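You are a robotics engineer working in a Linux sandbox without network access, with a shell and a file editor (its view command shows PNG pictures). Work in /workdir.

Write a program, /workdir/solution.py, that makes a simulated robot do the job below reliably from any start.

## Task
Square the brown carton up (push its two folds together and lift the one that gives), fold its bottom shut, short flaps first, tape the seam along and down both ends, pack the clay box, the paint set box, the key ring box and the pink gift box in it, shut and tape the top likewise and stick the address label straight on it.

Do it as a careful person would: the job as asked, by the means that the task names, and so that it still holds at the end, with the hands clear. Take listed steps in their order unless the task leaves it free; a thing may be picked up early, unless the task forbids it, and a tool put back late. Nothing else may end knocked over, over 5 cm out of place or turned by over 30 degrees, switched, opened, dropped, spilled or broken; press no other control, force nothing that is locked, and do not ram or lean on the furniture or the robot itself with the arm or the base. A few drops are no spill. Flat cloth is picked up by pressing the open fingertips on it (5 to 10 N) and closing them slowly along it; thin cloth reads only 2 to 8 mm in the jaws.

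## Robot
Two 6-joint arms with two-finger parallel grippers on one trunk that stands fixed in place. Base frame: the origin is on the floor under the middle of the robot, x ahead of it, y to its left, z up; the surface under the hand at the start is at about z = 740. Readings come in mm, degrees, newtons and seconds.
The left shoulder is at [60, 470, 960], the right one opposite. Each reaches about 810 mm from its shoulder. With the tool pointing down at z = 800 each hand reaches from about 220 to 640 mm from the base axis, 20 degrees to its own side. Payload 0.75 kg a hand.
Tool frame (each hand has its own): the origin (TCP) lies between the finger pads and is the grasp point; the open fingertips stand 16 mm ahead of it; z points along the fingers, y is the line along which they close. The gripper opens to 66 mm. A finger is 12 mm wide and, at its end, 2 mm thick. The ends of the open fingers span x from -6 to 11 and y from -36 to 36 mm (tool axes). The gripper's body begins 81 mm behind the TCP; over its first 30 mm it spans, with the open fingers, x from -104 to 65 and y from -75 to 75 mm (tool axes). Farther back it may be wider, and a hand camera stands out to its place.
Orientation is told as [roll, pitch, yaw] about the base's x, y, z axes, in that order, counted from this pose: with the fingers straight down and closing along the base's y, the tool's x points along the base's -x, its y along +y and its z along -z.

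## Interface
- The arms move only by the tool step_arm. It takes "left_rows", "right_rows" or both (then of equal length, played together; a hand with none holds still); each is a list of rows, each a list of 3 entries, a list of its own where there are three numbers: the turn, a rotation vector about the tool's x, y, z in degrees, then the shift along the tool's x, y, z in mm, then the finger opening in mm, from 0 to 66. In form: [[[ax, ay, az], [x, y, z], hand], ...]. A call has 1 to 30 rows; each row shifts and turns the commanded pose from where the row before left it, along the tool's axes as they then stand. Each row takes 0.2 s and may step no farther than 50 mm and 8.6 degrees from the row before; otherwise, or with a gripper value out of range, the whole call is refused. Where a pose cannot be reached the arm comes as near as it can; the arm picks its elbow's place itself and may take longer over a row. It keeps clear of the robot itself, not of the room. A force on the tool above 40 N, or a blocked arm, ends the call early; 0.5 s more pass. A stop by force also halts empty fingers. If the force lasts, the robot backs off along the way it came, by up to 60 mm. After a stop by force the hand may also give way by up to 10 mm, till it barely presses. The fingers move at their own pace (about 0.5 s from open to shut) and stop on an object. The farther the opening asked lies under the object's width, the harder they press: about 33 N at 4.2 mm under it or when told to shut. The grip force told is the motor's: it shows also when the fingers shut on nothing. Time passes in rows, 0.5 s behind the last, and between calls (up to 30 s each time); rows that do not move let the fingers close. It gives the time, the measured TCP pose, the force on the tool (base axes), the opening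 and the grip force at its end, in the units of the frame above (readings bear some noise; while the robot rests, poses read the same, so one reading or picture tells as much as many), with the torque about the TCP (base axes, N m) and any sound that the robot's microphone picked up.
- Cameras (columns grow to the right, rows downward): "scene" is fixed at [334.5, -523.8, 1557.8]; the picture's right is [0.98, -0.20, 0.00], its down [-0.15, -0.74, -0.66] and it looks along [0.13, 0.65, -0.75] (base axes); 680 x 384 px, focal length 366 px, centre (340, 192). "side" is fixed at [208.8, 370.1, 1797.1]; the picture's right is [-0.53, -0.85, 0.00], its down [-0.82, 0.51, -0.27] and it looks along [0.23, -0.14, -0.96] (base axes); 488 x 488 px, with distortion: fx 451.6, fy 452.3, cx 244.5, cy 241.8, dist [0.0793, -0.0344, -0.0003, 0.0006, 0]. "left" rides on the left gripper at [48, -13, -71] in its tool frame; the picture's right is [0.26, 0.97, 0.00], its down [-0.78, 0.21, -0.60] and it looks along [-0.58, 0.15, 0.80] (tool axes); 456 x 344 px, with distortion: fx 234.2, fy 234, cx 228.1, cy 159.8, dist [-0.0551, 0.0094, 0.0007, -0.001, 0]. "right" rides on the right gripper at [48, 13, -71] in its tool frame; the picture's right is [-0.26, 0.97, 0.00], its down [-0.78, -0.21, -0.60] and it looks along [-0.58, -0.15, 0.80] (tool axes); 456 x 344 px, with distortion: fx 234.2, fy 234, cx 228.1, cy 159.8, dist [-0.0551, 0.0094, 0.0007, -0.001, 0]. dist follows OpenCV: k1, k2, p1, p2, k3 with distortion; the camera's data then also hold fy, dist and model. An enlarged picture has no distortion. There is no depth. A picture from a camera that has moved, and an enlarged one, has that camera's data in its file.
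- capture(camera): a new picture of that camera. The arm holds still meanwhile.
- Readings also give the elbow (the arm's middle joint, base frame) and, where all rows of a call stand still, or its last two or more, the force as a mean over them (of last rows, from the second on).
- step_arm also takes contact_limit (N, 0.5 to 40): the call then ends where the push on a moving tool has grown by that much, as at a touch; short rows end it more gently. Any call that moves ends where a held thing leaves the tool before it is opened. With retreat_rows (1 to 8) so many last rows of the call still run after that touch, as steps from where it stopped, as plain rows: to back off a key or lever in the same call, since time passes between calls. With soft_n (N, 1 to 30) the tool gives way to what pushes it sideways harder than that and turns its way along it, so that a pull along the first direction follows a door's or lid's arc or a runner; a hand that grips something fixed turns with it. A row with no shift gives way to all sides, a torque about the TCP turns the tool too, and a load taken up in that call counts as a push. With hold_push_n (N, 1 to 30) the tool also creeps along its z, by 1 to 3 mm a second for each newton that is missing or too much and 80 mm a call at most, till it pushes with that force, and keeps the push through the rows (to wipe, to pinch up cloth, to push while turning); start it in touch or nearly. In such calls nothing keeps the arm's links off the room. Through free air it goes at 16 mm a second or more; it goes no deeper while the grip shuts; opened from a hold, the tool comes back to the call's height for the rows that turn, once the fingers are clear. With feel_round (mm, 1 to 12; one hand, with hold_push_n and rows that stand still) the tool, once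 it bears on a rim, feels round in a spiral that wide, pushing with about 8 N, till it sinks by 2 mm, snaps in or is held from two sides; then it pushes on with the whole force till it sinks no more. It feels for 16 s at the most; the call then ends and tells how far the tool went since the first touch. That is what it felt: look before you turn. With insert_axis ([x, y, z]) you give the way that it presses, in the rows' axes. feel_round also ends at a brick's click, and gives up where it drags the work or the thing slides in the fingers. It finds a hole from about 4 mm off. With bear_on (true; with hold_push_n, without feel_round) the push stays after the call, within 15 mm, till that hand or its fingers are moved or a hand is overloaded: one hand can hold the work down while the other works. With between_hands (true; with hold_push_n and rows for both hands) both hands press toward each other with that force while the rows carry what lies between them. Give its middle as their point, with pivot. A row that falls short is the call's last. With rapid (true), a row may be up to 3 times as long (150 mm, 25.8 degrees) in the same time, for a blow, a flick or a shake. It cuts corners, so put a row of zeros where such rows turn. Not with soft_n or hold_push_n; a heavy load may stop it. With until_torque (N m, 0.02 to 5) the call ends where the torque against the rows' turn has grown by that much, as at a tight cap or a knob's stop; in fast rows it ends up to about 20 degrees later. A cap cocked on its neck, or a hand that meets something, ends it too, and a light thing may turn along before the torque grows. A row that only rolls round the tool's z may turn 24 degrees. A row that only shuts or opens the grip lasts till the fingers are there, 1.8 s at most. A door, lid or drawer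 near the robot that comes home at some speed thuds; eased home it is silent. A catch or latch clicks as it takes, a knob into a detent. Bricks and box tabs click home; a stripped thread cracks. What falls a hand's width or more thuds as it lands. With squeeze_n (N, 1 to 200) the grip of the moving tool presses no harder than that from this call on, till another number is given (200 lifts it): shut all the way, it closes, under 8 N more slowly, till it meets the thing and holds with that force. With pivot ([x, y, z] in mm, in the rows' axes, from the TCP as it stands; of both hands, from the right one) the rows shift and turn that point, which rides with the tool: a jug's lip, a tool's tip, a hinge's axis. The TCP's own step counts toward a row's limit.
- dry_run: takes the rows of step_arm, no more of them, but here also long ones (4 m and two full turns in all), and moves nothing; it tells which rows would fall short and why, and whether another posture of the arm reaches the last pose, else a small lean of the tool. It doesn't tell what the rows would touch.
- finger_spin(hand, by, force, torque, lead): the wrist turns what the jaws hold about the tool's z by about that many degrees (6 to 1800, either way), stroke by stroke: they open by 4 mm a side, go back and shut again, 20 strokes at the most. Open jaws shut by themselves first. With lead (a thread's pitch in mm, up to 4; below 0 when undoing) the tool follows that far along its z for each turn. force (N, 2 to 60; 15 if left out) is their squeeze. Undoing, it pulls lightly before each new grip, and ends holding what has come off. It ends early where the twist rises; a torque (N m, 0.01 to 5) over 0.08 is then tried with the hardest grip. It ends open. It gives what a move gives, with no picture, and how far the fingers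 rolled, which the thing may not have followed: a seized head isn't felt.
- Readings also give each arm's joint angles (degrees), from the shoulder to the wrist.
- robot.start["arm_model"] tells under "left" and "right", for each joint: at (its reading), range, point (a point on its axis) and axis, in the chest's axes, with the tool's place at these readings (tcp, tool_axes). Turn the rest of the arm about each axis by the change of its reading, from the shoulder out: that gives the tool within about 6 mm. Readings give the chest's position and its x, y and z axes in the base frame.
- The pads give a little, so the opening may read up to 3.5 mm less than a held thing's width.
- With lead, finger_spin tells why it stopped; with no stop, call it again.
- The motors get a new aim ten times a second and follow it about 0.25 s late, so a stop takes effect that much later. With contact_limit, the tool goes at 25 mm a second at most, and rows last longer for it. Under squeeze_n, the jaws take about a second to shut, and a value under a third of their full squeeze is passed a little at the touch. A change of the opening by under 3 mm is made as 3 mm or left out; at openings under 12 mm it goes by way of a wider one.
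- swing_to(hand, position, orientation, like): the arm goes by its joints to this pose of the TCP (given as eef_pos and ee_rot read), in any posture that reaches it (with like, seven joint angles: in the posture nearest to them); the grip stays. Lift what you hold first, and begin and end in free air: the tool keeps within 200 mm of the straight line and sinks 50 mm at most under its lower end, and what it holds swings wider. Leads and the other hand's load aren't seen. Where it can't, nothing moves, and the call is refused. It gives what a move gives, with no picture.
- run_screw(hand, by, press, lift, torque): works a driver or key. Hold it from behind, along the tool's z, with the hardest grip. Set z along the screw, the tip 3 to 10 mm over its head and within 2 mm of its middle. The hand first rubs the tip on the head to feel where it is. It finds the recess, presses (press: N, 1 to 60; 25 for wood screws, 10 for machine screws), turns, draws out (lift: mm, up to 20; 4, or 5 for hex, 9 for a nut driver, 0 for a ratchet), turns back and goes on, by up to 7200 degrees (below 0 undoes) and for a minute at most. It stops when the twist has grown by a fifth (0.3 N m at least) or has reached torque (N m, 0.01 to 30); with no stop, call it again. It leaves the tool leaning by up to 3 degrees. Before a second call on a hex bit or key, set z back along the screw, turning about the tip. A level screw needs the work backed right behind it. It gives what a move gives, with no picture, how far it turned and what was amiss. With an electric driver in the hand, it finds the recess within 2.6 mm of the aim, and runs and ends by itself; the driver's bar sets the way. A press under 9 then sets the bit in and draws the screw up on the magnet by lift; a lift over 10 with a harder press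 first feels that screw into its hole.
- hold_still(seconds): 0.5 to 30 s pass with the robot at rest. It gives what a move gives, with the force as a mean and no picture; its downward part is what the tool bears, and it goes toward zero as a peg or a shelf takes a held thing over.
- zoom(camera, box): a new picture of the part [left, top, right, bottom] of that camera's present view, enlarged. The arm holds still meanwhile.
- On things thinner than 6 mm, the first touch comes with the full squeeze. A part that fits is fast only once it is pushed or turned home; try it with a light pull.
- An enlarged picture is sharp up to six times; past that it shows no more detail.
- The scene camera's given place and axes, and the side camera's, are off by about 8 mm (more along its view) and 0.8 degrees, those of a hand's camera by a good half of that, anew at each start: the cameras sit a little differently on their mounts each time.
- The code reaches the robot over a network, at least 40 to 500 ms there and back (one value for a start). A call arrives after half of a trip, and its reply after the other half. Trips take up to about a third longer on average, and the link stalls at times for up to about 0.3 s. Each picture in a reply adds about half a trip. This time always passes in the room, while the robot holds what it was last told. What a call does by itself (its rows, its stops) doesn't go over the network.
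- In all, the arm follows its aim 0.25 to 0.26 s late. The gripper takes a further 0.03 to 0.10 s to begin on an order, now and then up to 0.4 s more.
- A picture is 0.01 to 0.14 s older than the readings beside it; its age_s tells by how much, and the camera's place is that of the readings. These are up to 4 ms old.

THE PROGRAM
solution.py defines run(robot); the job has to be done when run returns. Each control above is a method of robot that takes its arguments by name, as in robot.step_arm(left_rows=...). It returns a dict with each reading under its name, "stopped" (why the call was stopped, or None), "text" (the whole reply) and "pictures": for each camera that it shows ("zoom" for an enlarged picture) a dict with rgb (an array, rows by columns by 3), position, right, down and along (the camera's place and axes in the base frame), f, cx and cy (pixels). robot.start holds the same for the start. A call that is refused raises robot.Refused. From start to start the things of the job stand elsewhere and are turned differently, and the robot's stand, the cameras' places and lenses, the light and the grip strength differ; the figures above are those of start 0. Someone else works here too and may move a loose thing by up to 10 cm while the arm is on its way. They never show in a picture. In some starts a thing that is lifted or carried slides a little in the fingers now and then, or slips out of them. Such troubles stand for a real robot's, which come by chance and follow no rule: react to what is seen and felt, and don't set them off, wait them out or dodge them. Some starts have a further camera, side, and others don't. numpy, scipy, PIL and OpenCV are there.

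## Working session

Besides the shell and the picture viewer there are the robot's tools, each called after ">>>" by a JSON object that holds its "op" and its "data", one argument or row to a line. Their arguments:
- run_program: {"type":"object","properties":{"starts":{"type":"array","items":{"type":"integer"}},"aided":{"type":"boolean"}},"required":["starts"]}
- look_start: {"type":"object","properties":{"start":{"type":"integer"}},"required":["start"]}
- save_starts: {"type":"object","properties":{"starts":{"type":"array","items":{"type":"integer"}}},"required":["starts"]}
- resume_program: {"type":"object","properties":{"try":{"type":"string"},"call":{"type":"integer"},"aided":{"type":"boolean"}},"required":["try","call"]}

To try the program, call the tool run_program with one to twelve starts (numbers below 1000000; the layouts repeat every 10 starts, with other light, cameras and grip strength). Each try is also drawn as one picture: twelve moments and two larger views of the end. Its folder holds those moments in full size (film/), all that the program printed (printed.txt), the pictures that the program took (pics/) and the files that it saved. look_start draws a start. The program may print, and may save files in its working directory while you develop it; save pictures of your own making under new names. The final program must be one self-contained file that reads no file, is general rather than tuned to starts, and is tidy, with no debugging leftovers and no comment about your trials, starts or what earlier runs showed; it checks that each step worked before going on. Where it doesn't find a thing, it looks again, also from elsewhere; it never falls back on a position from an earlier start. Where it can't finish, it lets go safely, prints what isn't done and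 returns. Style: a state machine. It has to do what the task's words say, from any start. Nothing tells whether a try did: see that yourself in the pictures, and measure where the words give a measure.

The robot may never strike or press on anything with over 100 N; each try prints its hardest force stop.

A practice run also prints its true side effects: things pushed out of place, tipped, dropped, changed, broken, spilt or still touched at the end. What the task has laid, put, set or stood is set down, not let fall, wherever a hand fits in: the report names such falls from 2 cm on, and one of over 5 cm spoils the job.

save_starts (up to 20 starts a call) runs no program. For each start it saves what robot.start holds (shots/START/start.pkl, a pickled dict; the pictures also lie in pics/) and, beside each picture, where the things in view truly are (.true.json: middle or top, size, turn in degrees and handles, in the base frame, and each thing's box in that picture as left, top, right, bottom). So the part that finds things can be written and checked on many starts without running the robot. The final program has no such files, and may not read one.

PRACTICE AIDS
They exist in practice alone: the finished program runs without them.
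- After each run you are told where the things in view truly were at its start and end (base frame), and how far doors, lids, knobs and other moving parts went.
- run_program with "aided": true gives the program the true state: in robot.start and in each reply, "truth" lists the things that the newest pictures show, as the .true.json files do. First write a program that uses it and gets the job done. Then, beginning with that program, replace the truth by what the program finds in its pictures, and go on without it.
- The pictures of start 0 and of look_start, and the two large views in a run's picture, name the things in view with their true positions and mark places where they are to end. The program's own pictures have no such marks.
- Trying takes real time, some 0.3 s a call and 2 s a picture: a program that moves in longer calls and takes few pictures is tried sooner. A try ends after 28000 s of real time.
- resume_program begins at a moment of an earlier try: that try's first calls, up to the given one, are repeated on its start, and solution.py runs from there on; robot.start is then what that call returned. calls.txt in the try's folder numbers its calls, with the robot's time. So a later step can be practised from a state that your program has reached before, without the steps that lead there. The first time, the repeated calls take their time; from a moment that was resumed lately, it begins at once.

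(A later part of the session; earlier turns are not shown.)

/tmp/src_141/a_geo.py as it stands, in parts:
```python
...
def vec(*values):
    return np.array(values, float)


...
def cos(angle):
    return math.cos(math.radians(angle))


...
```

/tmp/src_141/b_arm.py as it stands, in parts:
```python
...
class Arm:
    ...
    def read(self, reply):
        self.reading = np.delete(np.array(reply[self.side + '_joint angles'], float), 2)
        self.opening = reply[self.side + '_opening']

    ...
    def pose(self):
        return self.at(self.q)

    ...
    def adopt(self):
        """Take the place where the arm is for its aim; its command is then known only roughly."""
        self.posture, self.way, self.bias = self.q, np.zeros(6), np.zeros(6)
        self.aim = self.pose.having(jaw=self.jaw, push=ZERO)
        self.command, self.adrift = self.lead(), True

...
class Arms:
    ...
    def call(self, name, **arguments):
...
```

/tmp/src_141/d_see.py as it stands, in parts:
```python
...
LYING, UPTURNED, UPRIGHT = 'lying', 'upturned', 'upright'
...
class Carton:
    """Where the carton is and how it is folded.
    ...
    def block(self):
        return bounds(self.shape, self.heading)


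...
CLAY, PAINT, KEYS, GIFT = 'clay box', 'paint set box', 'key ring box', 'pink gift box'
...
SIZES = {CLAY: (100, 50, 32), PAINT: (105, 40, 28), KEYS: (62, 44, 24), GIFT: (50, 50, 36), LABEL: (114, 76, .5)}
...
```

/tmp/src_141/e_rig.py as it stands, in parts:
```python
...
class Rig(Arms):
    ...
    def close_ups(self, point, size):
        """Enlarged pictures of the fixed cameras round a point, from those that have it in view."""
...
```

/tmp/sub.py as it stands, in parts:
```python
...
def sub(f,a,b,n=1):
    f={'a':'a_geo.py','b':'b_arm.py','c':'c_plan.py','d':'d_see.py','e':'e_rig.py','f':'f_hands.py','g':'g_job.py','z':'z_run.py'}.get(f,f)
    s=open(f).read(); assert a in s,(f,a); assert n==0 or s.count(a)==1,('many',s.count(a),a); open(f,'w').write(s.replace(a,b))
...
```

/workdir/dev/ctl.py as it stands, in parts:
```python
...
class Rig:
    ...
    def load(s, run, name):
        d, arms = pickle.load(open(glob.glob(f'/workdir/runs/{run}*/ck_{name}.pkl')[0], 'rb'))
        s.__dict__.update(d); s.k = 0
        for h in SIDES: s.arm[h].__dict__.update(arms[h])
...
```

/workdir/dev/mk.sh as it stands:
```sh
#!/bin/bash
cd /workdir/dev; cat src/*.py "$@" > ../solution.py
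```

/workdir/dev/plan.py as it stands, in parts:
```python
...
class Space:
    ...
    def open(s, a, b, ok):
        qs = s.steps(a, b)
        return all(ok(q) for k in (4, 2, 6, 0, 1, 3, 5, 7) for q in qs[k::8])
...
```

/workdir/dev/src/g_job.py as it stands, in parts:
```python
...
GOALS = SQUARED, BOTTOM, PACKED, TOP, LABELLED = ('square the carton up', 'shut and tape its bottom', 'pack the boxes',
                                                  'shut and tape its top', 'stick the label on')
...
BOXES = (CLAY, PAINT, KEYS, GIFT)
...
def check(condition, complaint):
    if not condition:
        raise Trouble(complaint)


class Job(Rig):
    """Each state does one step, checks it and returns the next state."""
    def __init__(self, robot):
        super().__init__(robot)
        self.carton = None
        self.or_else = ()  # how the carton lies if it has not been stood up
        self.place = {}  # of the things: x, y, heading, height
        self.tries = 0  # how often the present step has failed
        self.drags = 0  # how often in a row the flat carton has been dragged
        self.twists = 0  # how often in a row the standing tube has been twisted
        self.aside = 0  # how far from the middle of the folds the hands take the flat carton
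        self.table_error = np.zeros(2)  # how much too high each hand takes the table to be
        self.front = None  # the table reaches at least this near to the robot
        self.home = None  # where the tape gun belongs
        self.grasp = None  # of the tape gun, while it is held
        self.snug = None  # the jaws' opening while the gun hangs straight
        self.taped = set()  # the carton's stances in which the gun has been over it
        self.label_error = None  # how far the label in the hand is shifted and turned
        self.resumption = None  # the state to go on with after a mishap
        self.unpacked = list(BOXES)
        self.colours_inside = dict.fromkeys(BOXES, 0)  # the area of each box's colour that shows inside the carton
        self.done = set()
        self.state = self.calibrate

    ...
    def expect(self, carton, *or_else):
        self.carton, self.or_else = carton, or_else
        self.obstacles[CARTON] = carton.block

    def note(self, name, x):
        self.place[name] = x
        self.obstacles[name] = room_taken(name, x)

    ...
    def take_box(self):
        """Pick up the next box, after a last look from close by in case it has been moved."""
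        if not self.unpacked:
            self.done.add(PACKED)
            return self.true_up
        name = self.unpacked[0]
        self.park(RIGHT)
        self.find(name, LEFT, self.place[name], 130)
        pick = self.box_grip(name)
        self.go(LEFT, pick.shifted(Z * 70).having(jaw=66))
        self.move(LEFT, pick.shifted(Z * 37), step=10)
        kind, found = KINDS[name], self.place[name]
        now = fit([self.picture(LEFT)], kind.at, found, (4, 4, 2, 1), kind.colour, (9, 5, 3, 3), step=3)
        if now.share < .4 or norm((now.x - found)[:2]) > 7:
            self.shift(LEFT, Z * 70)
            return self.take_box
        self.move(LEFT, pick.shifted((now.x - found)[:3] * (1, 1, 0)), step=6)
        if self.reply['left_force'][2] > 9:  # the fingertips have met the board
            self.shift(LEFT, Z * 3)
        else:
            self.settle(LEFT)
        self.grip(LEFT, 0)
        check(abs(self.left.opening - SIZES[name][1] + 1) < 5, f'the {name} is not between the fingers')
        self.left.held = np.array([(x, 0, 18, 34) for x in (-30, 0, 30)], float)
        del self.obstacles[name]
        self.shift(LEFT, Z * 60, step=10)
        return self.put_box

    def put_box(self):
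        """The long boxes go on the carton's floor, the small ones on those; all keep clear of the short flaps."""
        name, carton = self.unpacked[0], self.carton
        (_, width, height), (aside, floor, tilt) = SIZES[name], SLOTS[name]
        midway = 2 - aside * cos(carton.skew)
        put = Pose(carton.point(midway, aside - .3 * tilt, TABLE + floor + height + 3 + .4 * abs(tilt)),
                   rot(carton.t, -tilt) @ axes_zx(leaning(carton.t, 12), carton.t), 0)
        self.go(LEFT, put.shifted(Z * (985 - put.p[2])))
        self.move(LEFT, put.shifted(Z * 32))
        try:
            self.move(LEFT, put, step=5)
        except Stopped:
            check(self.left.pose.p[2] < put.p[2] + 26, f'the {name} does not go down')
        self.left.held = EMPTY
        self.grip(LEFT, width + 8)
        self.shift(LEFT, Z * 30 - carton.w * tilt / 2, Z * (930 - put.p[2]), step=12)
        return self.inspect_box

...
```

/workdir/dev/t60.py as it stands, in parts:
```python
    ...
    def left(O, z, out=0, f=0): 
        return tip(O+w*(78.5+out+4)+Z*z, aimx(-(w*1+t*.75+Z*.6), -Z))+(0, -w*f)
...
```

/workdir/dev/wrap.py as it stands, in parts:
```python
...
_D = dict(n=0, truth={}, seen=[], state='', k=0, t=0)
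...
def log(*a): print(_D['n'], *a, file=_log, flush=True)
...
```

View /workdir/runs/141_start8531/film.png

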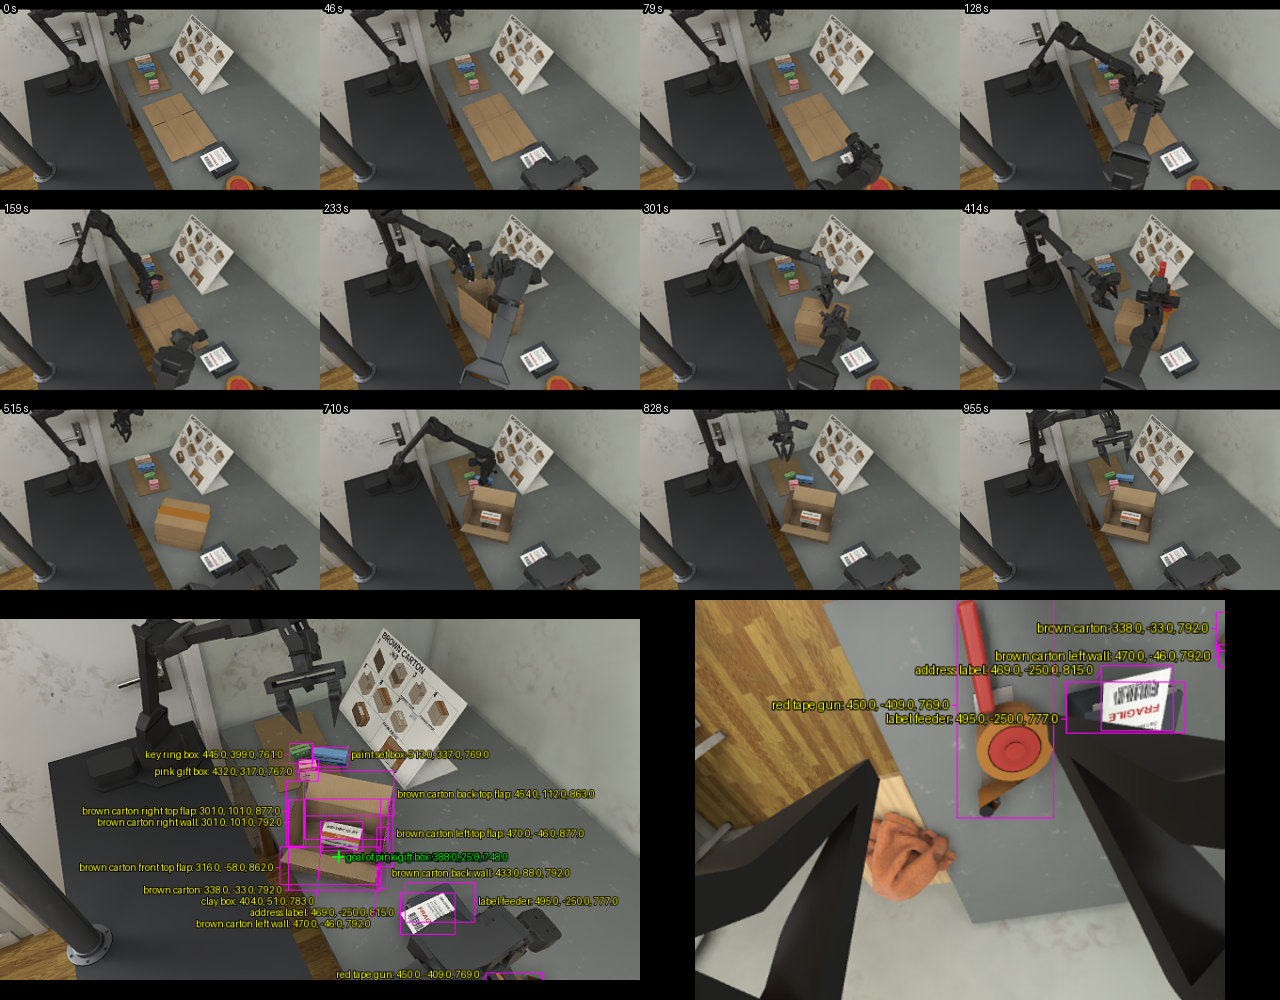

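```bash
cd /workdir; cat > solution.py <<'E'
import numpy as np
def run(robot):
    s = robot.start
    print({k: s[k] for k in ('time_s', 'left_eef_pos', 'left_ee_rot', 'left_opening', 'left_grip_force', 'left_force')})
    for cam in ('left', 'scene', 'side'):
        try: r = robot.capture(camera=cam)
        except robot.Refused: continue
        for t in r.get('truth', []):
            if 'box' in t['name']: print(cam, t['name'], t.get('centre'), t.get('size'), t.get('yaw'), t.get('tilt'))
        if cam != 'left':
            p = r['pictures'][cam]; v = np.array(s['left_eef_pos']) - p['position']
            u = p['cx'] + p['f'] * (v @ p['right']) / (v @ p['along']); w = p['cy'] + p['f'] * (v @ p['down']) / (v @ p['along'])
            robot.zoom(camera=cam, box=[int(u - 45), int(w - 35), int(u + 45), int(w + 55)])
    r = robot.hold_still(seconds=1); print(r['left_opening'], r['left_grip_force'])
E
grep -n "BOXES\b.*=\|^SIZES\|^SLOTS" -A3 dev/src/*.py | head -20 | cut -c1-200; sed -n '/    def go(/,/    def park/p' dev/src/*.py
```

```text
dev/src/d_see.py:341:SIZES = {CLAY: (100, 50, 32), PAINT: (105, 40, 28), KEYS: (62, 44, 24), GIFT: (50, 50, 36), LABEL: (114, 76, .5)}
dev/src/d_see.py-342-KINDS = {name: Kind(box(SIZES[name]), colour, TABLE + 9, range(0, 180, 12))
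dev/src/d_see.py-343-         for name, colour in ((PAINT, blue), (KEYS, green), (GIFT, pink))}
dev/src/d_see.py-344-KINDS[CLAY] = Kind(np.array([solid((-50, -25, 31), (50, 25, 32))]), white_and_orange, TABLE + 9, range(0, 180, 12))
--
dev/src/g_job.py:6:BOXES = (CLAY, PAINT, KEYS, GIFT)
dev/src/g_job.py:7:SLOTS = {CLAY: (34, 7, 8), PAINT: (-33, 7, -8), GIFT: (32, 39, 0), KEYS: (-28, 35, 0)}  # aside, floor, the hand's tilt
dev/src/g_job.py-8-FIRST_FOLD_PUSH, FOLD_PUSH = 9.5, 3  # at which a long flap gives
dev/src/g_job.py-9-WALL_PUSH = 5.6  # with which the tape is pressed on to the end walls
dev/src/g_job.py-10-GIVING = (0, .5, 2, 4.5, 7.5), (0, 2.7, 8.7, 16.3, 23.5)  # how far the gun prises the jaws open, and turns in them
    def go(self, side, pose, bent=1):
        postures = self.arm[side].postures(pose, bent, margin=2)
        if not postures:
            raise Unreachable(f'the {side} hand cannot reach {pose.p.round()}')
        self.bend_wrist(side, bent)
        self.go_posture(side, postures[0], pose.jaw)

    def camera_pose(self, view):
        """Where the view's camera truly was."""
        pose = view.told
        if view.camera in SIDES:
            arm, mount = self.arm[view.camera], self.mount[view.camera]
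            tool = arm.at(view.reading + arm.offset)
            pose = Pose(tool.p + tool.R @ mount.p, tool.R @ mount.R)
        return nudged(pose, self.camera_error[view.camera])

    def prepared(self, view):
        """The view with its camera put right and the robot's own parts blinded out."""
        if view.camera in SIDES:
            arm, mount = self.arm[view.camera], self.mount[view.camera]
            R = view.told.R @ mount.R.T
            view.reading = nearest(inverse(arm.side, Pose(view.told.p - R @ mount.p, R)) or [arm.reading], arm.reading)
        view.pose = self.camera_pose(view)
        for arm in self.arm.values():
            pose = arm.pose
            halo = vec(1, 1, 1) * (2 * CORNERS - 1)[:, None] * (1.5 if arm.side == view.camera else 4)
            for finger in fingers(arm.opening):
                view.cover((finger + halo).reshape(-1, 3) @ pose.R.T + pose.p)
            if arm.side != view.camera:
                centres, radii, _ = arm_balls(arm.side, arm.q, arm.opening, EMPTY)
                ring = np.array([view.pose.R @ vec(cos(a), sin(a), 0) for a in range(0, 360, 30)])
                for centre, radius in zip(centres[12:], radii[12:]):
                    view.cover(centre + ring * (radius + 3))
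        return view

    def picture(self, camera):
        return self.prepared(View(camera, self.call('capture', camera=camera)['pictures'][camera]))

    def close_ups(self, point, size):
        """Enlarged pictures of the fixed cameras round a point, from those that have it in view."""
        views = []
        for name, whole in self.fixed.items():
            pose = self.camera_pose(whole)
            middle, corner = whole.project(point, pose), whole.light.shape[::-1]
            half = whole.focus[0] * size / 2 / norm(point - pose.p)
            if (middle > 0).all() and (middle < corner).all():
                box = np.concatenate([np.maximum(middle - half, 0), np.minimum(middle + half, corner)])
                reply = self.call('zoom', camera=name, box=[int(v) for v in box])
                views.append(self.prepared(View(name, reply['pictures']['zoom'])))
        return views

    def viewpoint(self, side, point, bearing, slope, spin, distance):
        """The pose whose camera sees the point from this bearing and slope, a little above its picture's middle."""
        gaze = -(rot(Z, bearing) @ vec(cos(slope), 0, sin(slope)))
        camera = axes_zy(gaze, rot(Z, bearing) @ -X + Z * 1e-3) @ rot(Z, spin) @ rot(X, -13)
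        R = camera @ self.mount[side].R.T
        return Pose(point - gaze * distance - R @ self.mount[side].p, R, 66)

    def look(self, side, point, bearing, slope, distance):
        """A picture of the point by the hand's camera, from as near the given side as the arm can get; or none."""
        arm, space = self.arm[side], self.space(side, 66)
        for turned in (0, 20, -20, 45, -45):
            poses = [self.viewpoint(side, point, bearing + turned, slope, spin, distance)
                     for spin in range(-180, 180, 15)]
            postures = [q for pose in poses for q in arm.postures(pose, 1, 10)
                        if q[2] > 45 and (space.room(q) > (25, 0)).all()]
            if postures:
                self.bend_wrist(side, 1)
                self.go_posture(side, nearest(postures, arm.postures(PARKED[side], 1)[0]), 66)
                return [self.picture(side)]
        return []

    def park(self, *sides):
```

>>> {"op": "resume_program", "data": {
  "try": "141_start8531",
  "call": 328,
  "aided": true
}}

```text
start 8531: the program ran to its end; ended at 673 s after 6 calls; force stops 0; side effects: ca paints was dropped, not set down; paint set box was let fall 10 cm into its place; picture: runs/142_start8531/film.png
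truly, at the start (base frame, mm): brown carton middle [430.0, 100.0, 742.0], turned -90.0 degrees; clay box middle [464.0, 557.0, 765.0], turned -4.0 degrees; brown carton inside top [385.0, 100.0, 818.0], turned -90.0 degrees; paint set box middle [453.0, 478.0, 763.0], turned -11.0 degrees; key ring box middle [443.0, 399.0, 761.0], turned -1.0 degrees; pink gift box middle [433.0, 319.0, 767.0], turned -14.0 degrees; address label middle [469.0, -250.0, 815.0], turned -90.0 degrees; red tape gun middle [454.0, -405.0, 769.0], turned 0.0 degrees; order ware board middle [443.0, 439.0, 744.0], turned -7.0 degrees; door lever middle [89.0, 671.0, 1021.0], turned to -0.0 degrees (shut 0.0, open 40.0); orange t-shirt middle [694.0, -658.0, 772.0], its own corners (two of the hem, then the upper outer ends) [[689.0, -579.0, 741.0], [698.0, -651.0, 741.0], [596.0, -708.0, 741.0], [771.0, -604.0, 741.0]], the middle of its top edge [672.0, -742.0, 745.0], 21% lying open; label feeder middle [495.0, -250.0, 777.0], turned -90.0 degrees; brown carton left bottom flap middle [345.0, 135.0, 748.0], turned to 0.0 degrees (shut 90.0, open 0.0); brown carton left wall middle [430.0, 135.0, 748.0], turned to 2.0 degrees (shut 90.0, open 0.0); brown carton front bottom flap middle [341.0, 100.0, 742.0], turned to 0.0 degrees (shut 90.0, open 0.0)
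truly, at the end (base frame, mm): brown carton middle [338.0, -33.0, 792.0], turned 139.0 degrees; clay box middle [404.0, 51.0, 783.0], turned -40.0 degrees; brown carton inside top [388.0, 25.0, 748.0], turned 139.0 degrees; paint set box middle [499.0, 321.0, 769.0], turned -38.0 degrees; key ring box middle [443.0, 398.0, 761.0], turned -1.0 degrees; pink gift box middle [430.0, 316.0, 767.0], turned -17.0 degrees; address label middle [469.0, -250.0, 815.0], turned -90.0 degrees; brown carton back top flap middle [454.0, 112.0, 863.0], turned to -58.0 degrees (shut 90.0, open 0.0); order ware board middle [443.0, 439.0, 744.0], turned -7.0 degrees; brown carton back wall middle [433.0, 88.0, 792.0], turned to 92.7 degrees (shut 90.0, open 0.0); carton leaflet middle [755.0, 350.0, 873.0], turned -90.0 degrees; brown carton right top flap middle [301.0, 101.0, 877.0], turned to -0.0 degrees (shut 90.0, open 0.0); brown carton back bottom flap middle [408.0, 59.0, 742.0], turned to 90.7 degrees (shut 90.0, open 0.0); brown carton right wall middle [301.0, 101.0, 792.0], turned to 87.3 degrees (shut 90.0, open 0.0); brown carton right bottom flap middle [330.0, 78.0, 756.0], turned to 105.0 degrees (shut 90.0, open 0.0); red tape gun middle [450.0, -409.0, 769.0], turned -1.0 degrees
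truly, parts that move: door lever turns from 0 (shut) to 40 (open) degrees: -0 at the start, -0 to -0 on the way, -0 at the end; brown carton left bottom flap turns from 90 (shut) to 0 (open) degrees: 0 at the start, -0.5 to 172 on the way, 104.4 at the end; brown carton left wall turns from 90 (shut) to 0 (open) degrees: 2 at the start, 2 to 109.5 on the way, 87.3 at the end; brown carton front bottom flap turns from 90 (shut) to 0 (open) degrees: 0 at the start, -0.6 to 91 on the way, 90.7 at the end; brown carton left top flap turns from 90 (shut) to 0 (open) degrees: 0 at the start, 0 to 0 on the way, 0 at the end; brown carton front top flap turns from 90 (shut) to 0 (open) degrees: 0 at the start, -119.4 to 6 on the way, -60.9 at the end; brown carton back bottom flap turns from 90 (shut) to 0 (open) degrees: 0 at the start, -4.4 to 90.9 on the way, 90.7 at the end; brown carton back wall turns from 90 (shut) to 0 (open) degrees: 178 at the start, 70.5 to 178 on the way, 92.7 at the end
{'time_s': 669.8, 'left_eef_pos': [520.7, 284.0, 925.0], 'left_ee_rot': [-0.5, -15.9, -23.1], 'left_opening': 0.0, 'left_grip_force': 25.1, 'left_force': [-2.2, 0.4, -1.2]}
left clay box [404.0, 51.0, 783.0] [100.0, 50.0, 32.0] -40.0 1
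left paint set box [499.0, 321.0, 769.0] [105.0, 40.0, 28.0] -38.0 90
left key ring box [443.0, 398.0, 761.0] [62.0, 44.0, 24.0] -1.0 0
left pink gift box [430.0, 316.0, 767.0] [52.0, 48.0, 36.0] -17.0 0
scene clay box [404.0, 51.0, 783.0] [100.0, 50.0, 32.0] -40.0 1
scene paint set box [499.0, 321.0, 769.0] [105.0, 40.0, 28.0] -38.0 90
scene key ring box [443.0, 398.0, 761.0] [62.0, 44.0, 24.0] -1.0 0
scene pink gift box [430.0, 316.0, 767.0] [52.0, 48.0, 36.0] -17.0 0
side clay box [404.0, 51.0, 783.0] [100.0, 50.0, 32.0] -40.0 1
side paint set box [499.0, 321.0, 769.0] [105.0, 40.0, 28.0] -38.0 90
side key ring box [443.0, 398.0, 761.0] [62.0, 44.0, 24.0] -1.0 0
side pink gift box [430.0, 316.0, 767.0] [52.0, 48.0, 36.0] -17.0 0
0.0 25.3
```

```bash
cd /workdir; cp dev/clean_141.py solution.py; ls runs/142_start8531/pics; python3 /tmp/verify.py 141 7420,9642,10753,11864,12975,13086; cp pics/m.png pics/m1.png; python3 /tmp/verify.py 141 14197,15208,16319,17423,18536; cp pics/m.png pics/m2.png
```

```text
374_left.json
374_left.png
375_scene.json
375_scene.png
376_zoom.json
376_zoom.png
377_side.json
377_side.png
378_zoom.json
378_zoom.png
```

```bash
cd /workdir/dev; python3 - <<'E'
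exec(open('/workdir/dev/sub.py').read())
sub('g','''SLOTS = {CLAY: (34, 7, 8), PAINT: (-33, 7, -8), GIFT: (32, 39, 0), KEYS: (-28, 35, 0)}  # aside, floor, the hand's tilt
''','''# how far aside in the carton each box goes, on top of which other, and the hand's tilt
SLOTS = {CLAY: (34, None, 8), PAINT: (-33, None, -8), GIFT: (32, CLAY, 0), KEYS: (-28, PAINT, 0)}
''')
sub('g','''        self.unpacked = list(BOXES)
''','''        self.unpacked = list(BOXES)
        self.heights = {}  # of the boxes as they were picked up; one that has fallen may lie on its side
''')
sub('g','''        check(abs(self.left.opening - SIZES[name][1] + 1) < 5, f'the {name} is not between the fingers')
''','''        across, self.heights[name] = sorted(SIZES[name][1:], key=lambda size: abs(self.left.opening + 1 - size))
        check(abs(self.left.opening + 1 - across) < 5, f'the {name} is not between the fingers')
''')
sub('g','''        (_, width, height), (aside, floor, tilt) = SIZES[name], SLOTS[name]
        midway = 2 - aside * cos(carton.skew)
''','''        (_, width, height), (aside, under, tilt) = SIZES[name], SLOTS[name]
        midway, floor = 2 - aside * cos(carton.skew), 7 + self.heights.get(under, 0)
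''')
E
cat > /tmp/x_c.py <<'E'
STOP='slide'
E
./mk.sh wrap.py wrap2.py /tmp/x_c.py
cat > /tmp/x_p.py <<'E'
MAXFAIL=3
STOP='shut'
def run(robot):
    job = Job.__new__(Job); job.robot = robot; job.reply = robot.start
    st = pickle.load(open('/workdir/runs/143_start8531/start.pkl', 'rb'))
    job.__dict__.update({k: v for k, v in Job(type('R', (), dict(start=st))).__dict__.items() if k not in ('robot', 'reply')})
    d, state, D = pickle.load(open(glob.glob('/workdir/runs/143_start8531/ck_*_slide*')[0], 'rb')); _D.update(D)
    job.__dict__.update({k: getattr(job, v[1]) if isinstance(v, tuple) and len(v) == 2 and isinstance(v[0], str) and v[0] == 'M' else v for k, v in d.items()})
    job.call('hold_still', seconds=.5)
    job.left.jaw = 0
    for a in job.arm.values(): a.adopt()
    job.unpacked = list(BOXES[1:]); job.heights = {CLAY: 32}; job.done = set(GOALS[:2])
    for n in (CLAY, PAINT): job.obstacles.pop(n, None)
    job.note(PAINT, vec(*job.left.pose.p[:2], *job.place[PAINT][2:]))
    job.expect(Carton(UPRIGHT, 385, 27, 139, 87.3, 0, -58, 0, -61))
    job.resumption = job.inspect_box; job.state = job.recover; _D['fails'] = 0
    try: job.run()
    except _Halt: pass
    except Exception as e: print('CRASH', repr(e)[:200]); log(traceback.format_exc())
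    job.close_ups(job.carton.block.centre, 400)
    print('ended in', _D['state'], job.heights)
E
grep -n "^GOALS" -B1 -A2 src/g_job.py
```

```text
2-
3:GOALS = SQUARED, BOTTOM, PACKED, TOP, LABELLED = ('square the carton up', 'shut and tape its bottom', 'pack the boxes',
4-                                                  'shut and tape its top', 'stick the label on')
5-CARTON = 'carton'
```

>>> {"op": "run_program", "data": {
  "starts": [8531],
  "aided": true
}}

```text
start 8531: the program ran to its end; ended at 119 s after 66 calls; force stops 0; side effects: none; picture: runs/143_start8531/film.png
truly, at the start (base frame, mm): brown carton middle [430.0, 100.0, 742.0], turned -90.0 degrees; clay box middle [464.0, 557.0, 765.0], turned -4.0 degrees; brown carton inside top [385.0, 100.0, 818.0], turned -90.0 degrees; paint set box middle [453.0, 478.0, 763.0], turned -11.0 degrees; key ring box middle [443.0, 399.0, 761.0], turned -1.0 degrees; pink gift box middle [433.0, 319.0, 767.0], turned -14.0 degrees; address label middle [469.0, -250.0, 815.0], turned -90.0 degrees; red tape gun middle [454.0, -405.0, 769.0], turned 0.0 degrees; order ware board middle [443.0, 439.0, 744.0], turned -7.0 degrees; door lever middle [89.0, 671.0, 1021.0], turned to -0.0 degrees (shut 0.0, open 40.0); orange t-shirt middle [694.0, -658.0, 772.0], its own corners (two of the hem, then the upper outer ends) [[689.0, -579.0, 741.0], [698.0, -651.0, 741.0], [596.0, -708.0, 741.0], [771.0, -604.0, 741.0]], the middle of its top edge [672.0, -742.0, 745.0], 21% lying open; label feeder middle [495.0, -250.0, 777.0], turned -90.0 degrees; brown carton left bottom flap middle [345.0, 135.0, 748.0], turned to 0.0 degrees (shut 90.0, open 0.0); brown carton left wall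 middle [430.0, 135.0, 748.0], turned to 2.0 degrees (shut 90.0, open 0.0); brown carton front bottom flap middle [341.0, 100.0, 742.0], turned to 0.0 degrees (shut 90.0, open 0.0)
truly, at the end (base frame, mm): brown carton middle [430.0, 100.0, 742.0], turned -90.0 degrees; clay box middle [464.0, 557.0, 765.0], turned -4.0 degrees; brown carton inside top [385.0, 100.0, 818.0], turned -90.0 degrees; paint set box middle [453.0, 478.0, 763.0], turned -11.0 degrees; key ring box middle [443.0, 399.0, 761.0], turned -1.0 degrees; pink gift box middle [433.0, 319.0, 767.0], turned -14.0 degrees; address label middle [469.0, -250.0, 815.0], turned -90.0 degrees; red tape gun middle [454.0, -405.0, 769.0], turned 0.0 degrees; door lever middle [89.0, 671.0, 1021.0], turned to -0.0 degrees (shut 0.0, open 40.0); order ware board middle [443.0, 439.0, 744.0], turned -7.0 degrees; label feeder middle [495.0, -250.0, 777.0], turned -90.0 degrees; brown carton left bottom flap middle [345.0, 135.0, 748.0], turned to 0.0 degrees (shut 90.0, open 0.0); brown carton left wall middle [430.0, 135.0, 748.0], turned to 2.0 degrees (shut 90.0, open 0.0)
truly, parts that move: door lever turns from 0 (shut) to 40 (open) degrees: -0 at the start, -0 to -0 on the way, -0 at the end; brown carton left bottom flap turns from 90 (shut) to 0 (open) degrees: 0 at the start, 0 to 0 on the way, 0 at the end; brown carton left wall turns from 90 (shut) to 0 (open) degrees: 2 at the start, 2 to 2 on the way, 2 at the end; brown carton front bottom flap turns from 90 (shut) to 0 (open) degrees: 0 at the start, 0 to 0 on the way, 0 at the end; brown carton left top flap turns from 90 (shut) to 0 (open) degrees: 0 at the start, 0 to 0 on the way, 0 at the end; brown carton front top flap turns from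 90 (shut) to 0 (open) degrees: 0 at the start, 0 to 0 on the way, 0 at the end; brown carton back bottom flap turns from 90 (shut) to 0 (open) degrees: 0 at the start, 0 to 0 on the way, 0 at the end; brown carton back wall turns from 90 (shut) to 0 (open) degrees: 178 at the start, 178 to 178 on the way, 178 at the end
ended in slide
```

```bash
cd /workdir/dev; ./mk.sh wrap.py wrap2.py /tmp/x_p.py; ls ../runs/143_start8531 | grep ck_
```

```text
ck_46_survey_87.5.pkl
ck_62_slide_117.3.pkl
```

>>> {"op": "resume_program", "data": {
  "try": "141_start8531",
  "call": 328,
  "aided": true
}}

```text
start 8531: the program ran to its end; ended at 834 s after 109 calls; force stops 0; side effects: none; picture: runs/144_start8531/film.png
truly, at the start (base frame, mm): brown carton middle [430.0, 100.0, 742.0], turned -90.0 degrees; clay box middle [464.0, 557.0, 765.0], turned -4.0 degrees; brown carton inside top [385.0, 100.0, 818.0], turned -90.0 degrees; paint set box middle [453.0, 478.0, 763.0], turned -11.0 degrees; key ring box middle [443.0, 399.0, 761.0], turned -1.0 degrees; pink gift box middle [433.0, 319.0, 767.0], turned -14.0 degrees; address label middle [469.0, -250.0, 815.0], turned -90.0 degrees; red tape gun middle [454.0, -405.0, 769.0], turned 0.0 degrees; order ware board middle [443.0, 439.0, 744.0], turned -7.0 degrees; door lever middle [89.0, 671.0, 1021.0], turned to -0.0 degrees (shut 0.0, open 40.0); orange t-shirt middle [694.0, -658.0, 772.0], its own corners (two of the hem, then the upper outer ends) [[689.0, -579.0, 741.0], [698.0, -651.0, 741.0], [596.0, -708.0, 741.0], [771.0, -604.0, 741.0]], the middle of its top edge [672.0, -742.0, 745.0], 21% lying open; label feeder middle [495.0, -250.0, 777.0], turned -90.0 degrees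; brown carton left bottom flap middle [345.0, 135.0, 748.0], turned to 0.0 degrees (shut 90.0, open 0.0); brown carton left wall middle [430.0, 135.0, 748.0], turned to 2.0 degrees (shut 90.0, open 0.0); brown carton front bottom flap middle [341.0, 100.0, 742.0], turned to 0.0 degrees (shut 90.0, open 0.0)
truly, at the end (base frame, mm): brown carton middle [371.0, -93.0, 792.0], turned 140.0 degrees; clay box middle [443.0, -5.0, 763.0], turned -43.0 degrees; brown carton inside top [420.0, -34.0, 748.0], turned 140.0 degrees; paint set box middle [394.0, -57.0, 767.0], turned 143.0 degrees; key ring box middle [395.0, -62.0, 799.0], turned -35.0 degrees; pink gift box middle [437.0, -11.0, 797.0], turned -39.0 degrees; address label middle [469.0, -250.0, 815.0], turned -90.0 degrees; brown carton left top flap middle [473.0, -80.0, 833.0], turned to 99.2 degrees (shut 90.0, open 0.0); brown carton right top flap middle [361.0, 17.0, 833.0], turned to 99.7 degrees (shut 90.0, open 0.0); brown carton left wall middle [504.0, -103.0, 792.0], turned to 87.4 degrees (shut 90.0, open 0.0); brown carton right wall middle [331.0, 40.0, 792.0], turned to 87.4 degrees (shut 90.0, open 0.0); brown carton back top flap middle [484.0, 55.0, 863.0], turned to -57.7 degrees (shut 90.0, open 0.0); brown carton front top flap middle [350.0, -119.0, 862.0], turned to -60.7 degrees (shut 90.0, open 0.0); brown carton back wall middle [464.0, 30.0, 792.0], turned to 92.6 degrees (shut 90.0, open 0.0); brown carton left bottom flap middle [473.0, -80.0, 746.0], turned to 90.0 degrees (shut 90.0, open 0.0); brown carton right bottom flap middle [361.0, 17.0, 746.0], turned to 90.0 degrees (shut 90.0, open 0.0)
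truly, parts that move: door lever turns from 0 (shut) to 40 (open) degrees: -0 at the start, -0 to -0 on the way, -0 at the end; brown carton left bottom flap turns from 90 (shut) to 0 (open) degrees: 0 at the start, 0 to 104.4 on the way, 90 at the end; brown carton left wall turns from 90 (shut) to 0 (open) degrees: 2 at the start, 2 to 87.4 on the way, 87.4 at the end; brown carton front bottom flap turns from 90 (shut) to 0 (open) degrees: 0 at the start, 0 to 90.7 on the way, 90.3 at the end; brown carton back top flap turns from 90 (shut) to 0 (open) degrees: -58 at the start, -58 to -57.7 on the way, -57.7 at the end; brown carton back wall turns from 90 (shut) to 0 (open) degrees: 92.7 at the start, 92.6 to 92.7 on the way, 92.6 at the end; brown carton right top flap turns from 90 (shut) to 0 (open) degrees: -0 at the start, -0 to 172 on the way, 99.7 at the end; brown carton back bottom flap turns from 90 (shut) to 0 (open) degrees: 90.7 at the start, 90.3 to 90.7 on the way, 90.3 at the end
ended in shut {'clay box': 32, 'paint set box': 40, 'key ring box': 24, 'pink gift box': 36}
```

```bash
cd /workdir/dev; ./mk.sh; grep -E "STATE|FAILED|!!|note|NOTE" ../runs/144_start8531/log.txt | cut -c1-140 | head -50
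```

```text
63    note paint set box [521.1 285.  168.3 746.7] [453.0, 478.0, 763.0] -11.0
63 STATE recover t 671.1 tries 0
69 STATE inspect_box t 678.7 tries 0
77 STATE take_box t 685.9 tries 0
88    note paint set box [502.7 325.8 140.4 753.5] [499.0, 321.0, 769.0] -38.0
95 STATE put_box t 715.0 tries 0
100 STATE inspect_box t 731.1 tries 0
106 STATE take_box t 735.4 tries 0
109    note key ring box [442.3 400.7  -1.  749.9] [443.0, 399.0, 761.0] -1.0
113 STATE take_box t 744.6 tries 0
118    note key ring box [493.9 398.5  -1.6 749.7] [495.0, 397.0, 761.0] -1.0
124 STATE put_box t 759.9 tries 0
129 STATE inspect_box t 772.5 tries 0
135 STATE take_box t 777.0 tries 0
138    note pink gift box [431.1 319.1 161.7 748.5] [431.0, 318.0, 767.0] -17.0
146 STATE put_box t 791.6 tries 0
151 STATE inspect_box t 803.6 tries 0
157 STATE take_box t 808.1 tries 0
157 STATE true_up t 808.1 tries 0
163 STATE crease t 812.5 tries 0
169 STATE shut t 833.5 tries 0
```

View /workdir/pics/m1.png

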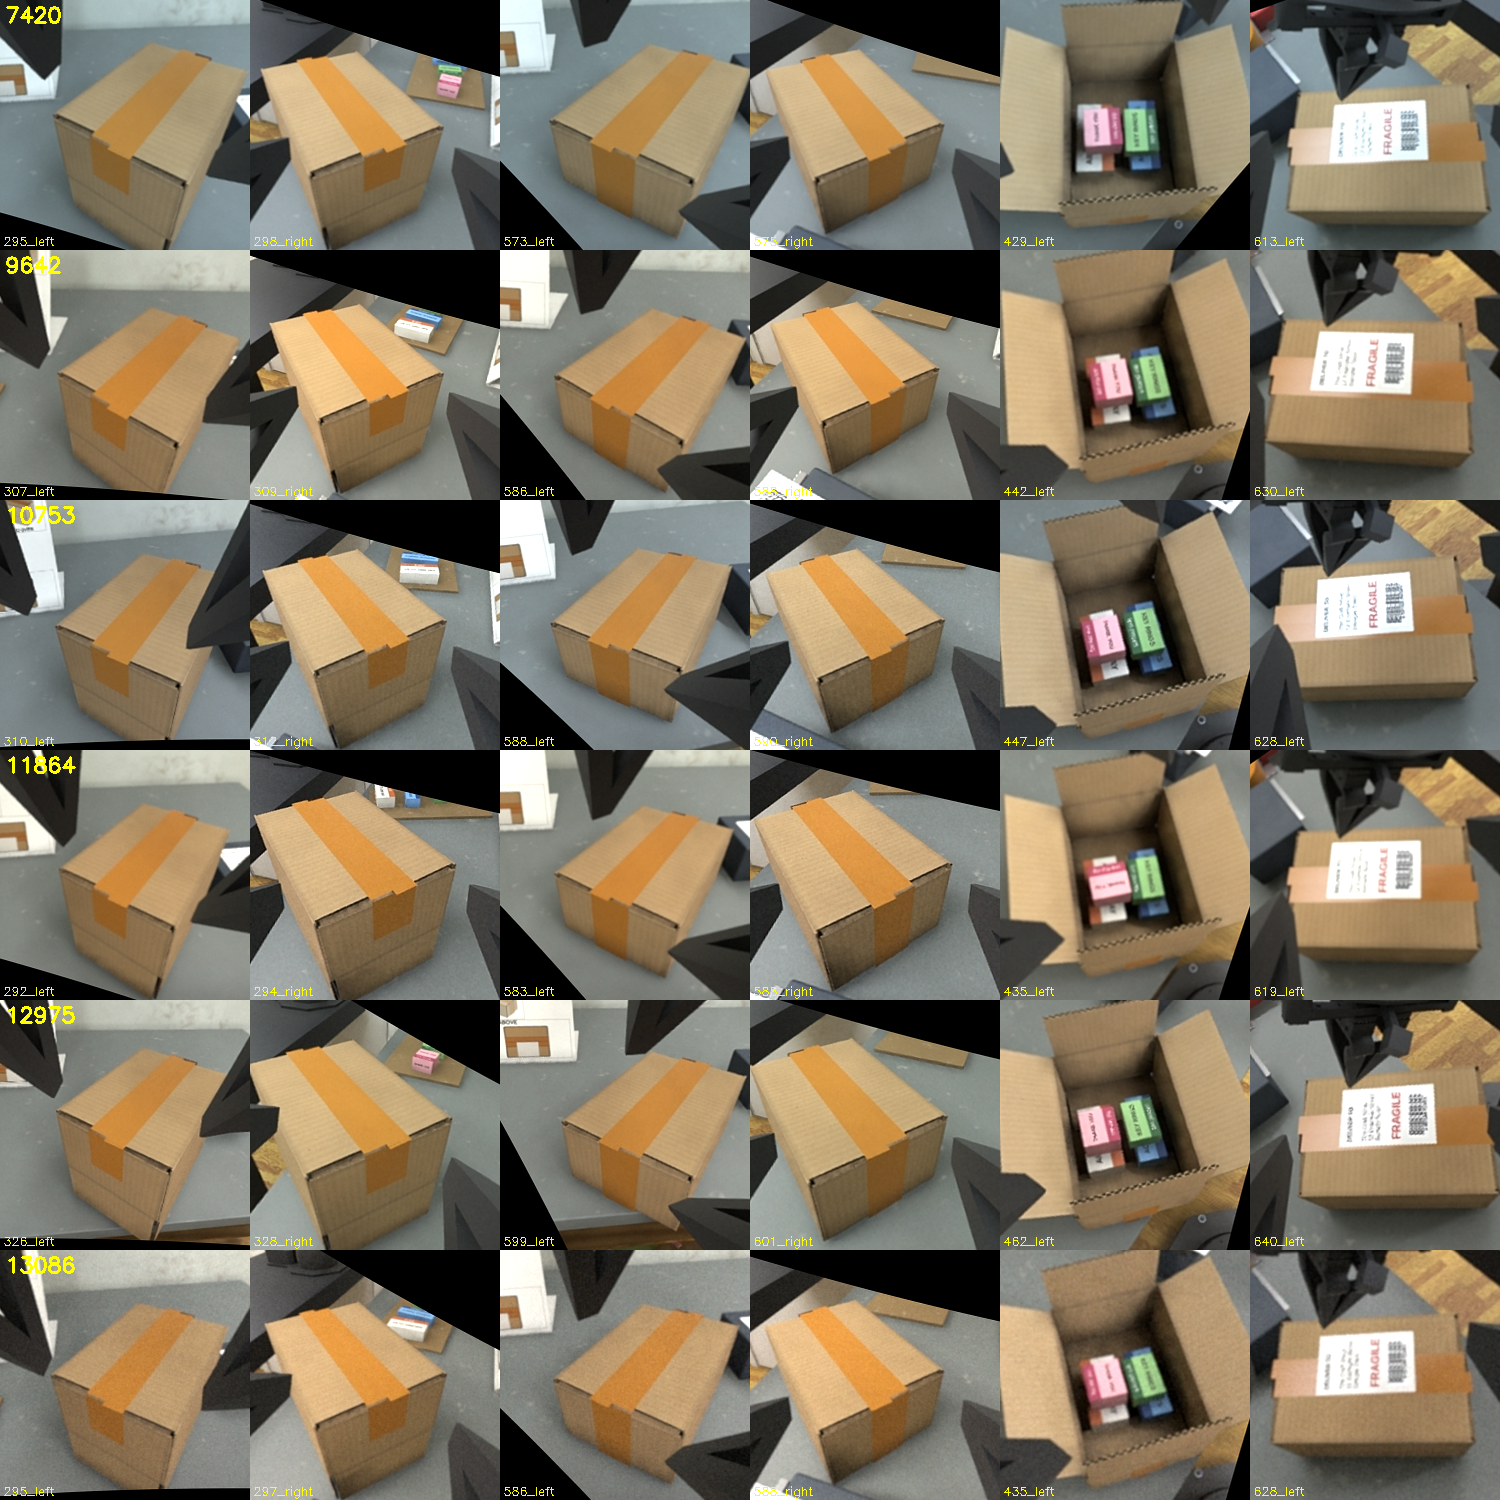

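View /workdir/pics/m2.png

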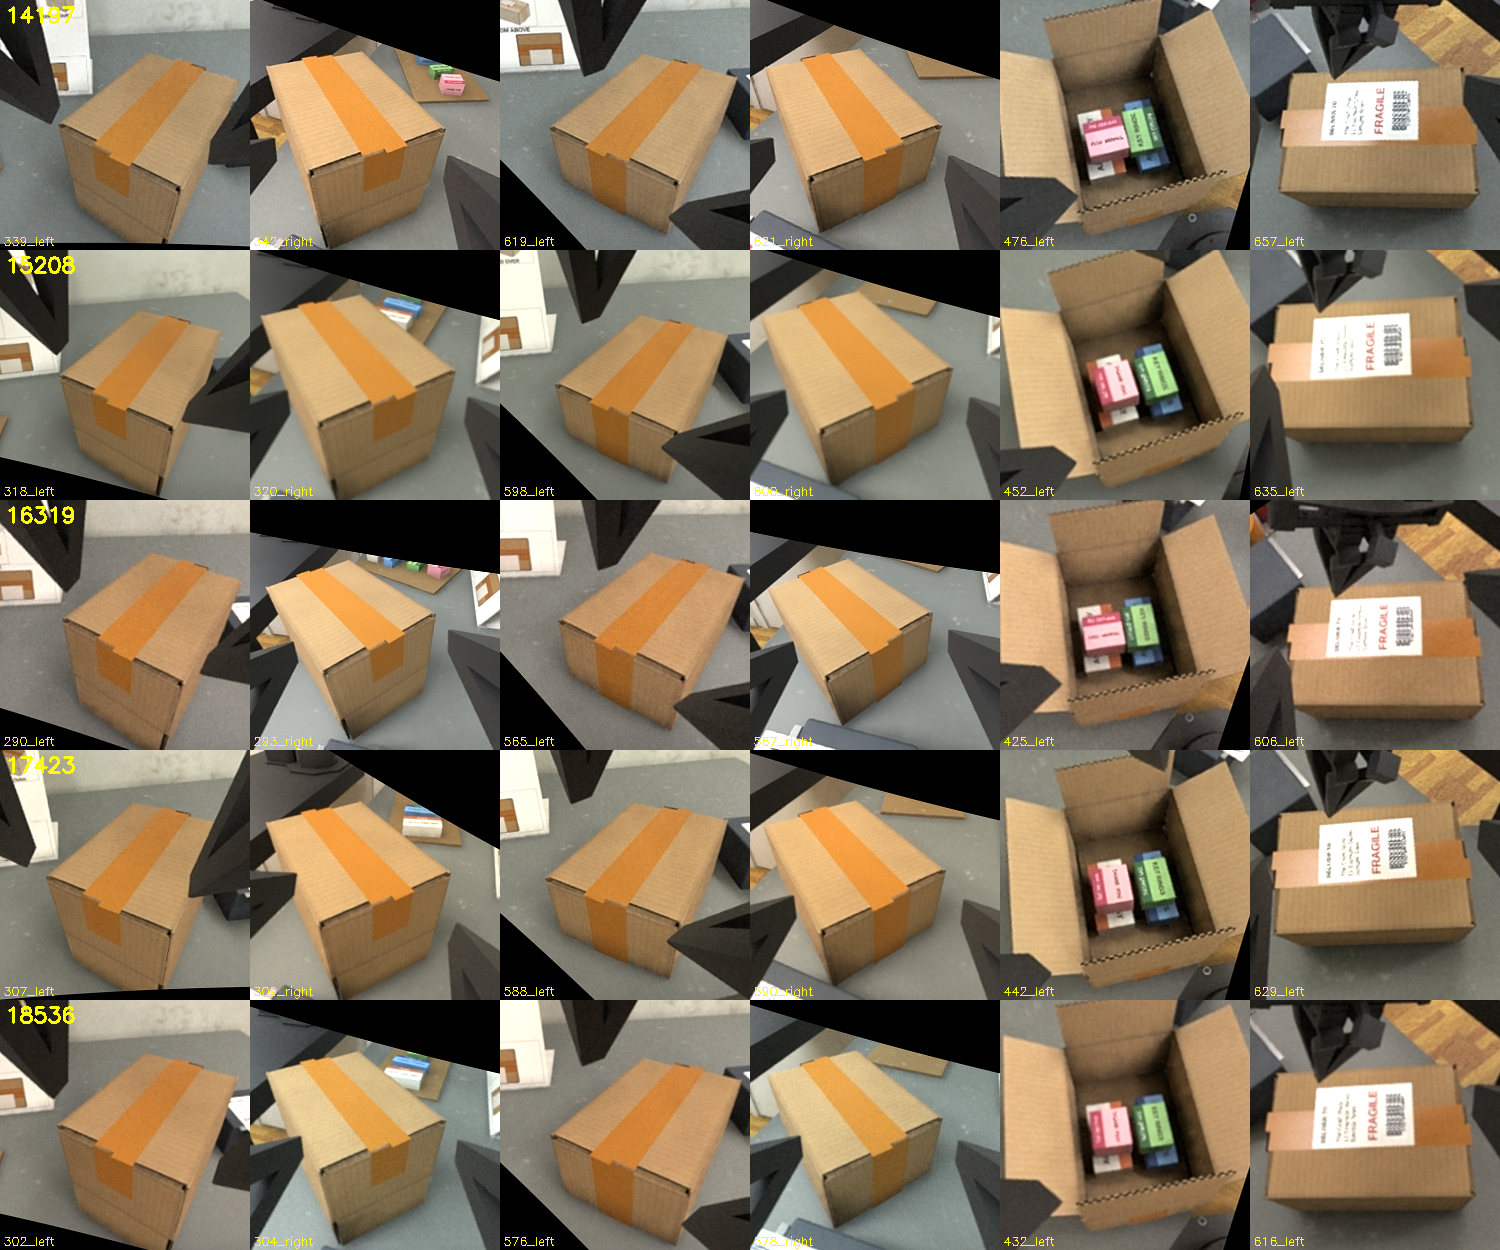

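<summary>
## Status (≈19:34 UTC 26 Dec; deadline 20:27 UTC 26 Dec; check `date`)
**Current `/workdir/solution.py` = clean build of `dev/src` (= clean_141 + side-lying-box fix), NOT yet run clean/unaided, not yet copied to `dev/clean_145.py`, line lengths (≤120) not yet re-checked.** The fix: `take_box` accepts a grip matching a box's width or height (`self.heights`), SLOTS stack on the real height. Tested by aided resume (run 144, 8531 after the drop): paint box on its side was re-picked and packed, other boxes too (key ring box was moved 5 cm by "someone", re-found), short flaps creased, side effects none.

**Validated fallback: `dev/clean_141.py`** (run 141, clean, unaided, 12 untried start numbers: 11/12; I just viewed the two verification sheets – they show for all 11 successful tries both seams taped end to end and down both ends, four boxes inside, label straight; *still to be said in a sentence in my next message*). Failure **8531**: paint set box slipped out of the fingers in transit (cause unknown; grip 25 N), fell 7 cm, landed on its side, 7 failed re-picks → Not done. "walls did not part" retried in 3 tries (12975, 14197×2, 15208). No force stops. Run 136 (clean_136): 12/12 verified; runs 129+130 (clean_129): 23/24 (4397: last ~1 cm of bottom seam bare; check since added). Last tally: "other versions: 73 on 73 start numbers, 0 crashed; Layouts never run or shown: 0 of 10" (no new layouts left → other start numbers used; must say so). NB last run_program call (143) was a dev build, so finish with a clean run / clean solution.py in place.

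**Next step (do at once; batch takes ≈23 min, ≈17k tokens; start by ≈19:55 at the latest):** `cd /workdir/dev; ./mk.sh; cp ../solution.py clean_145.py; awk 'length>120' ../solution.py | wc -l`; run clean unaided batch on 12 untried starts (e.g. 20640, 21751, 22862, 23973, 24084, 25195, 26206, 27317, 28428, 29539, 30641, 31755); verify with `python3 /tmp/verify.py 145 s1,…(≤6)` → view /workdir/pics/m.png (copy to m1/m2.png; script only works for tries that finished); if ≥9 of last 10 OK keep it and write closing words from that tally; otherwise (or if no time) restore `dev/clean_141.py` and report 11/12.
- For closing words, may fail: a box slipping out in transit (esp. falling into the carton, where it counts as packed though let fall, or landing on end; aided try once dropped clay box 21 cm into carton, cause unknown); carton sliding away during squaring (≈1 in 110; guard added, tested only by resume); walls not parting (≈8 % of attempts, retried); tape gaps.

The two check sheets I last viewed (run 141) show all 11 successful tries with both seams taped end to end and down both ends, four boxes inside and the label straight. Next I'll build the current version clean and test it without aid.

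```bash
cd /workdir/dev; ./mk.sh; cp ../solution.py clean_145.py; awk 'length>120' ../solution.py | wc -l; python3 -m py_compile ../solution.py && echo ok; wc -l ../solution.py; diff clean_141.py clean_145.py
```

```text
0
ok
2074 ../solution.py
1216c1216,1217
< SLOTS = {CLAY: (34, 7, 8), PAINT: (-33, 7, -8), GIFT: (32, 39, 0), KEYS: (-28, 35, 0)}  # aside, floor, the hand's tilt
---
> # how far aside in the carton each box goes, on top of which other, and the hand's tilt
> SLOTS = {CLAY: (34, None, 8), PAINT: (-33, None, -8), GIFT: (32, CLAY, 0), KEYS: (-28, PAINT, 0)}
1250a1252
>         self.heights = {}  # of the boxes as they were picked up; one that has fallen may lie on its side
1890c1892,1893
<         check(abs(self.left.opening - SIZES[name][1] + 1) < 5, f'the {name} is not between the fingers')
---
>         across, self.heights[name] = sorted(SIZES[name][1:], key=lambda size: abs(self.left.opening + 1 - size))
>         check(abs(self.left.opening + 1 - across) < 5, f'the {name} is not between the fingers')
1899,1900c1902,1903
<         (_, width, height), (aside, floor, tilt) = SIZES[name], SLOTS[name]
<         midway = 2 - aside * cos(carton.skew)
---
>         (_, width, height), (aside, under, tilt) = SIZES[name], SLOTS[name]
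>         midway, floor = 2 - aside * cos(carton.skew), 7 + self.heights.get(under, 0)
```

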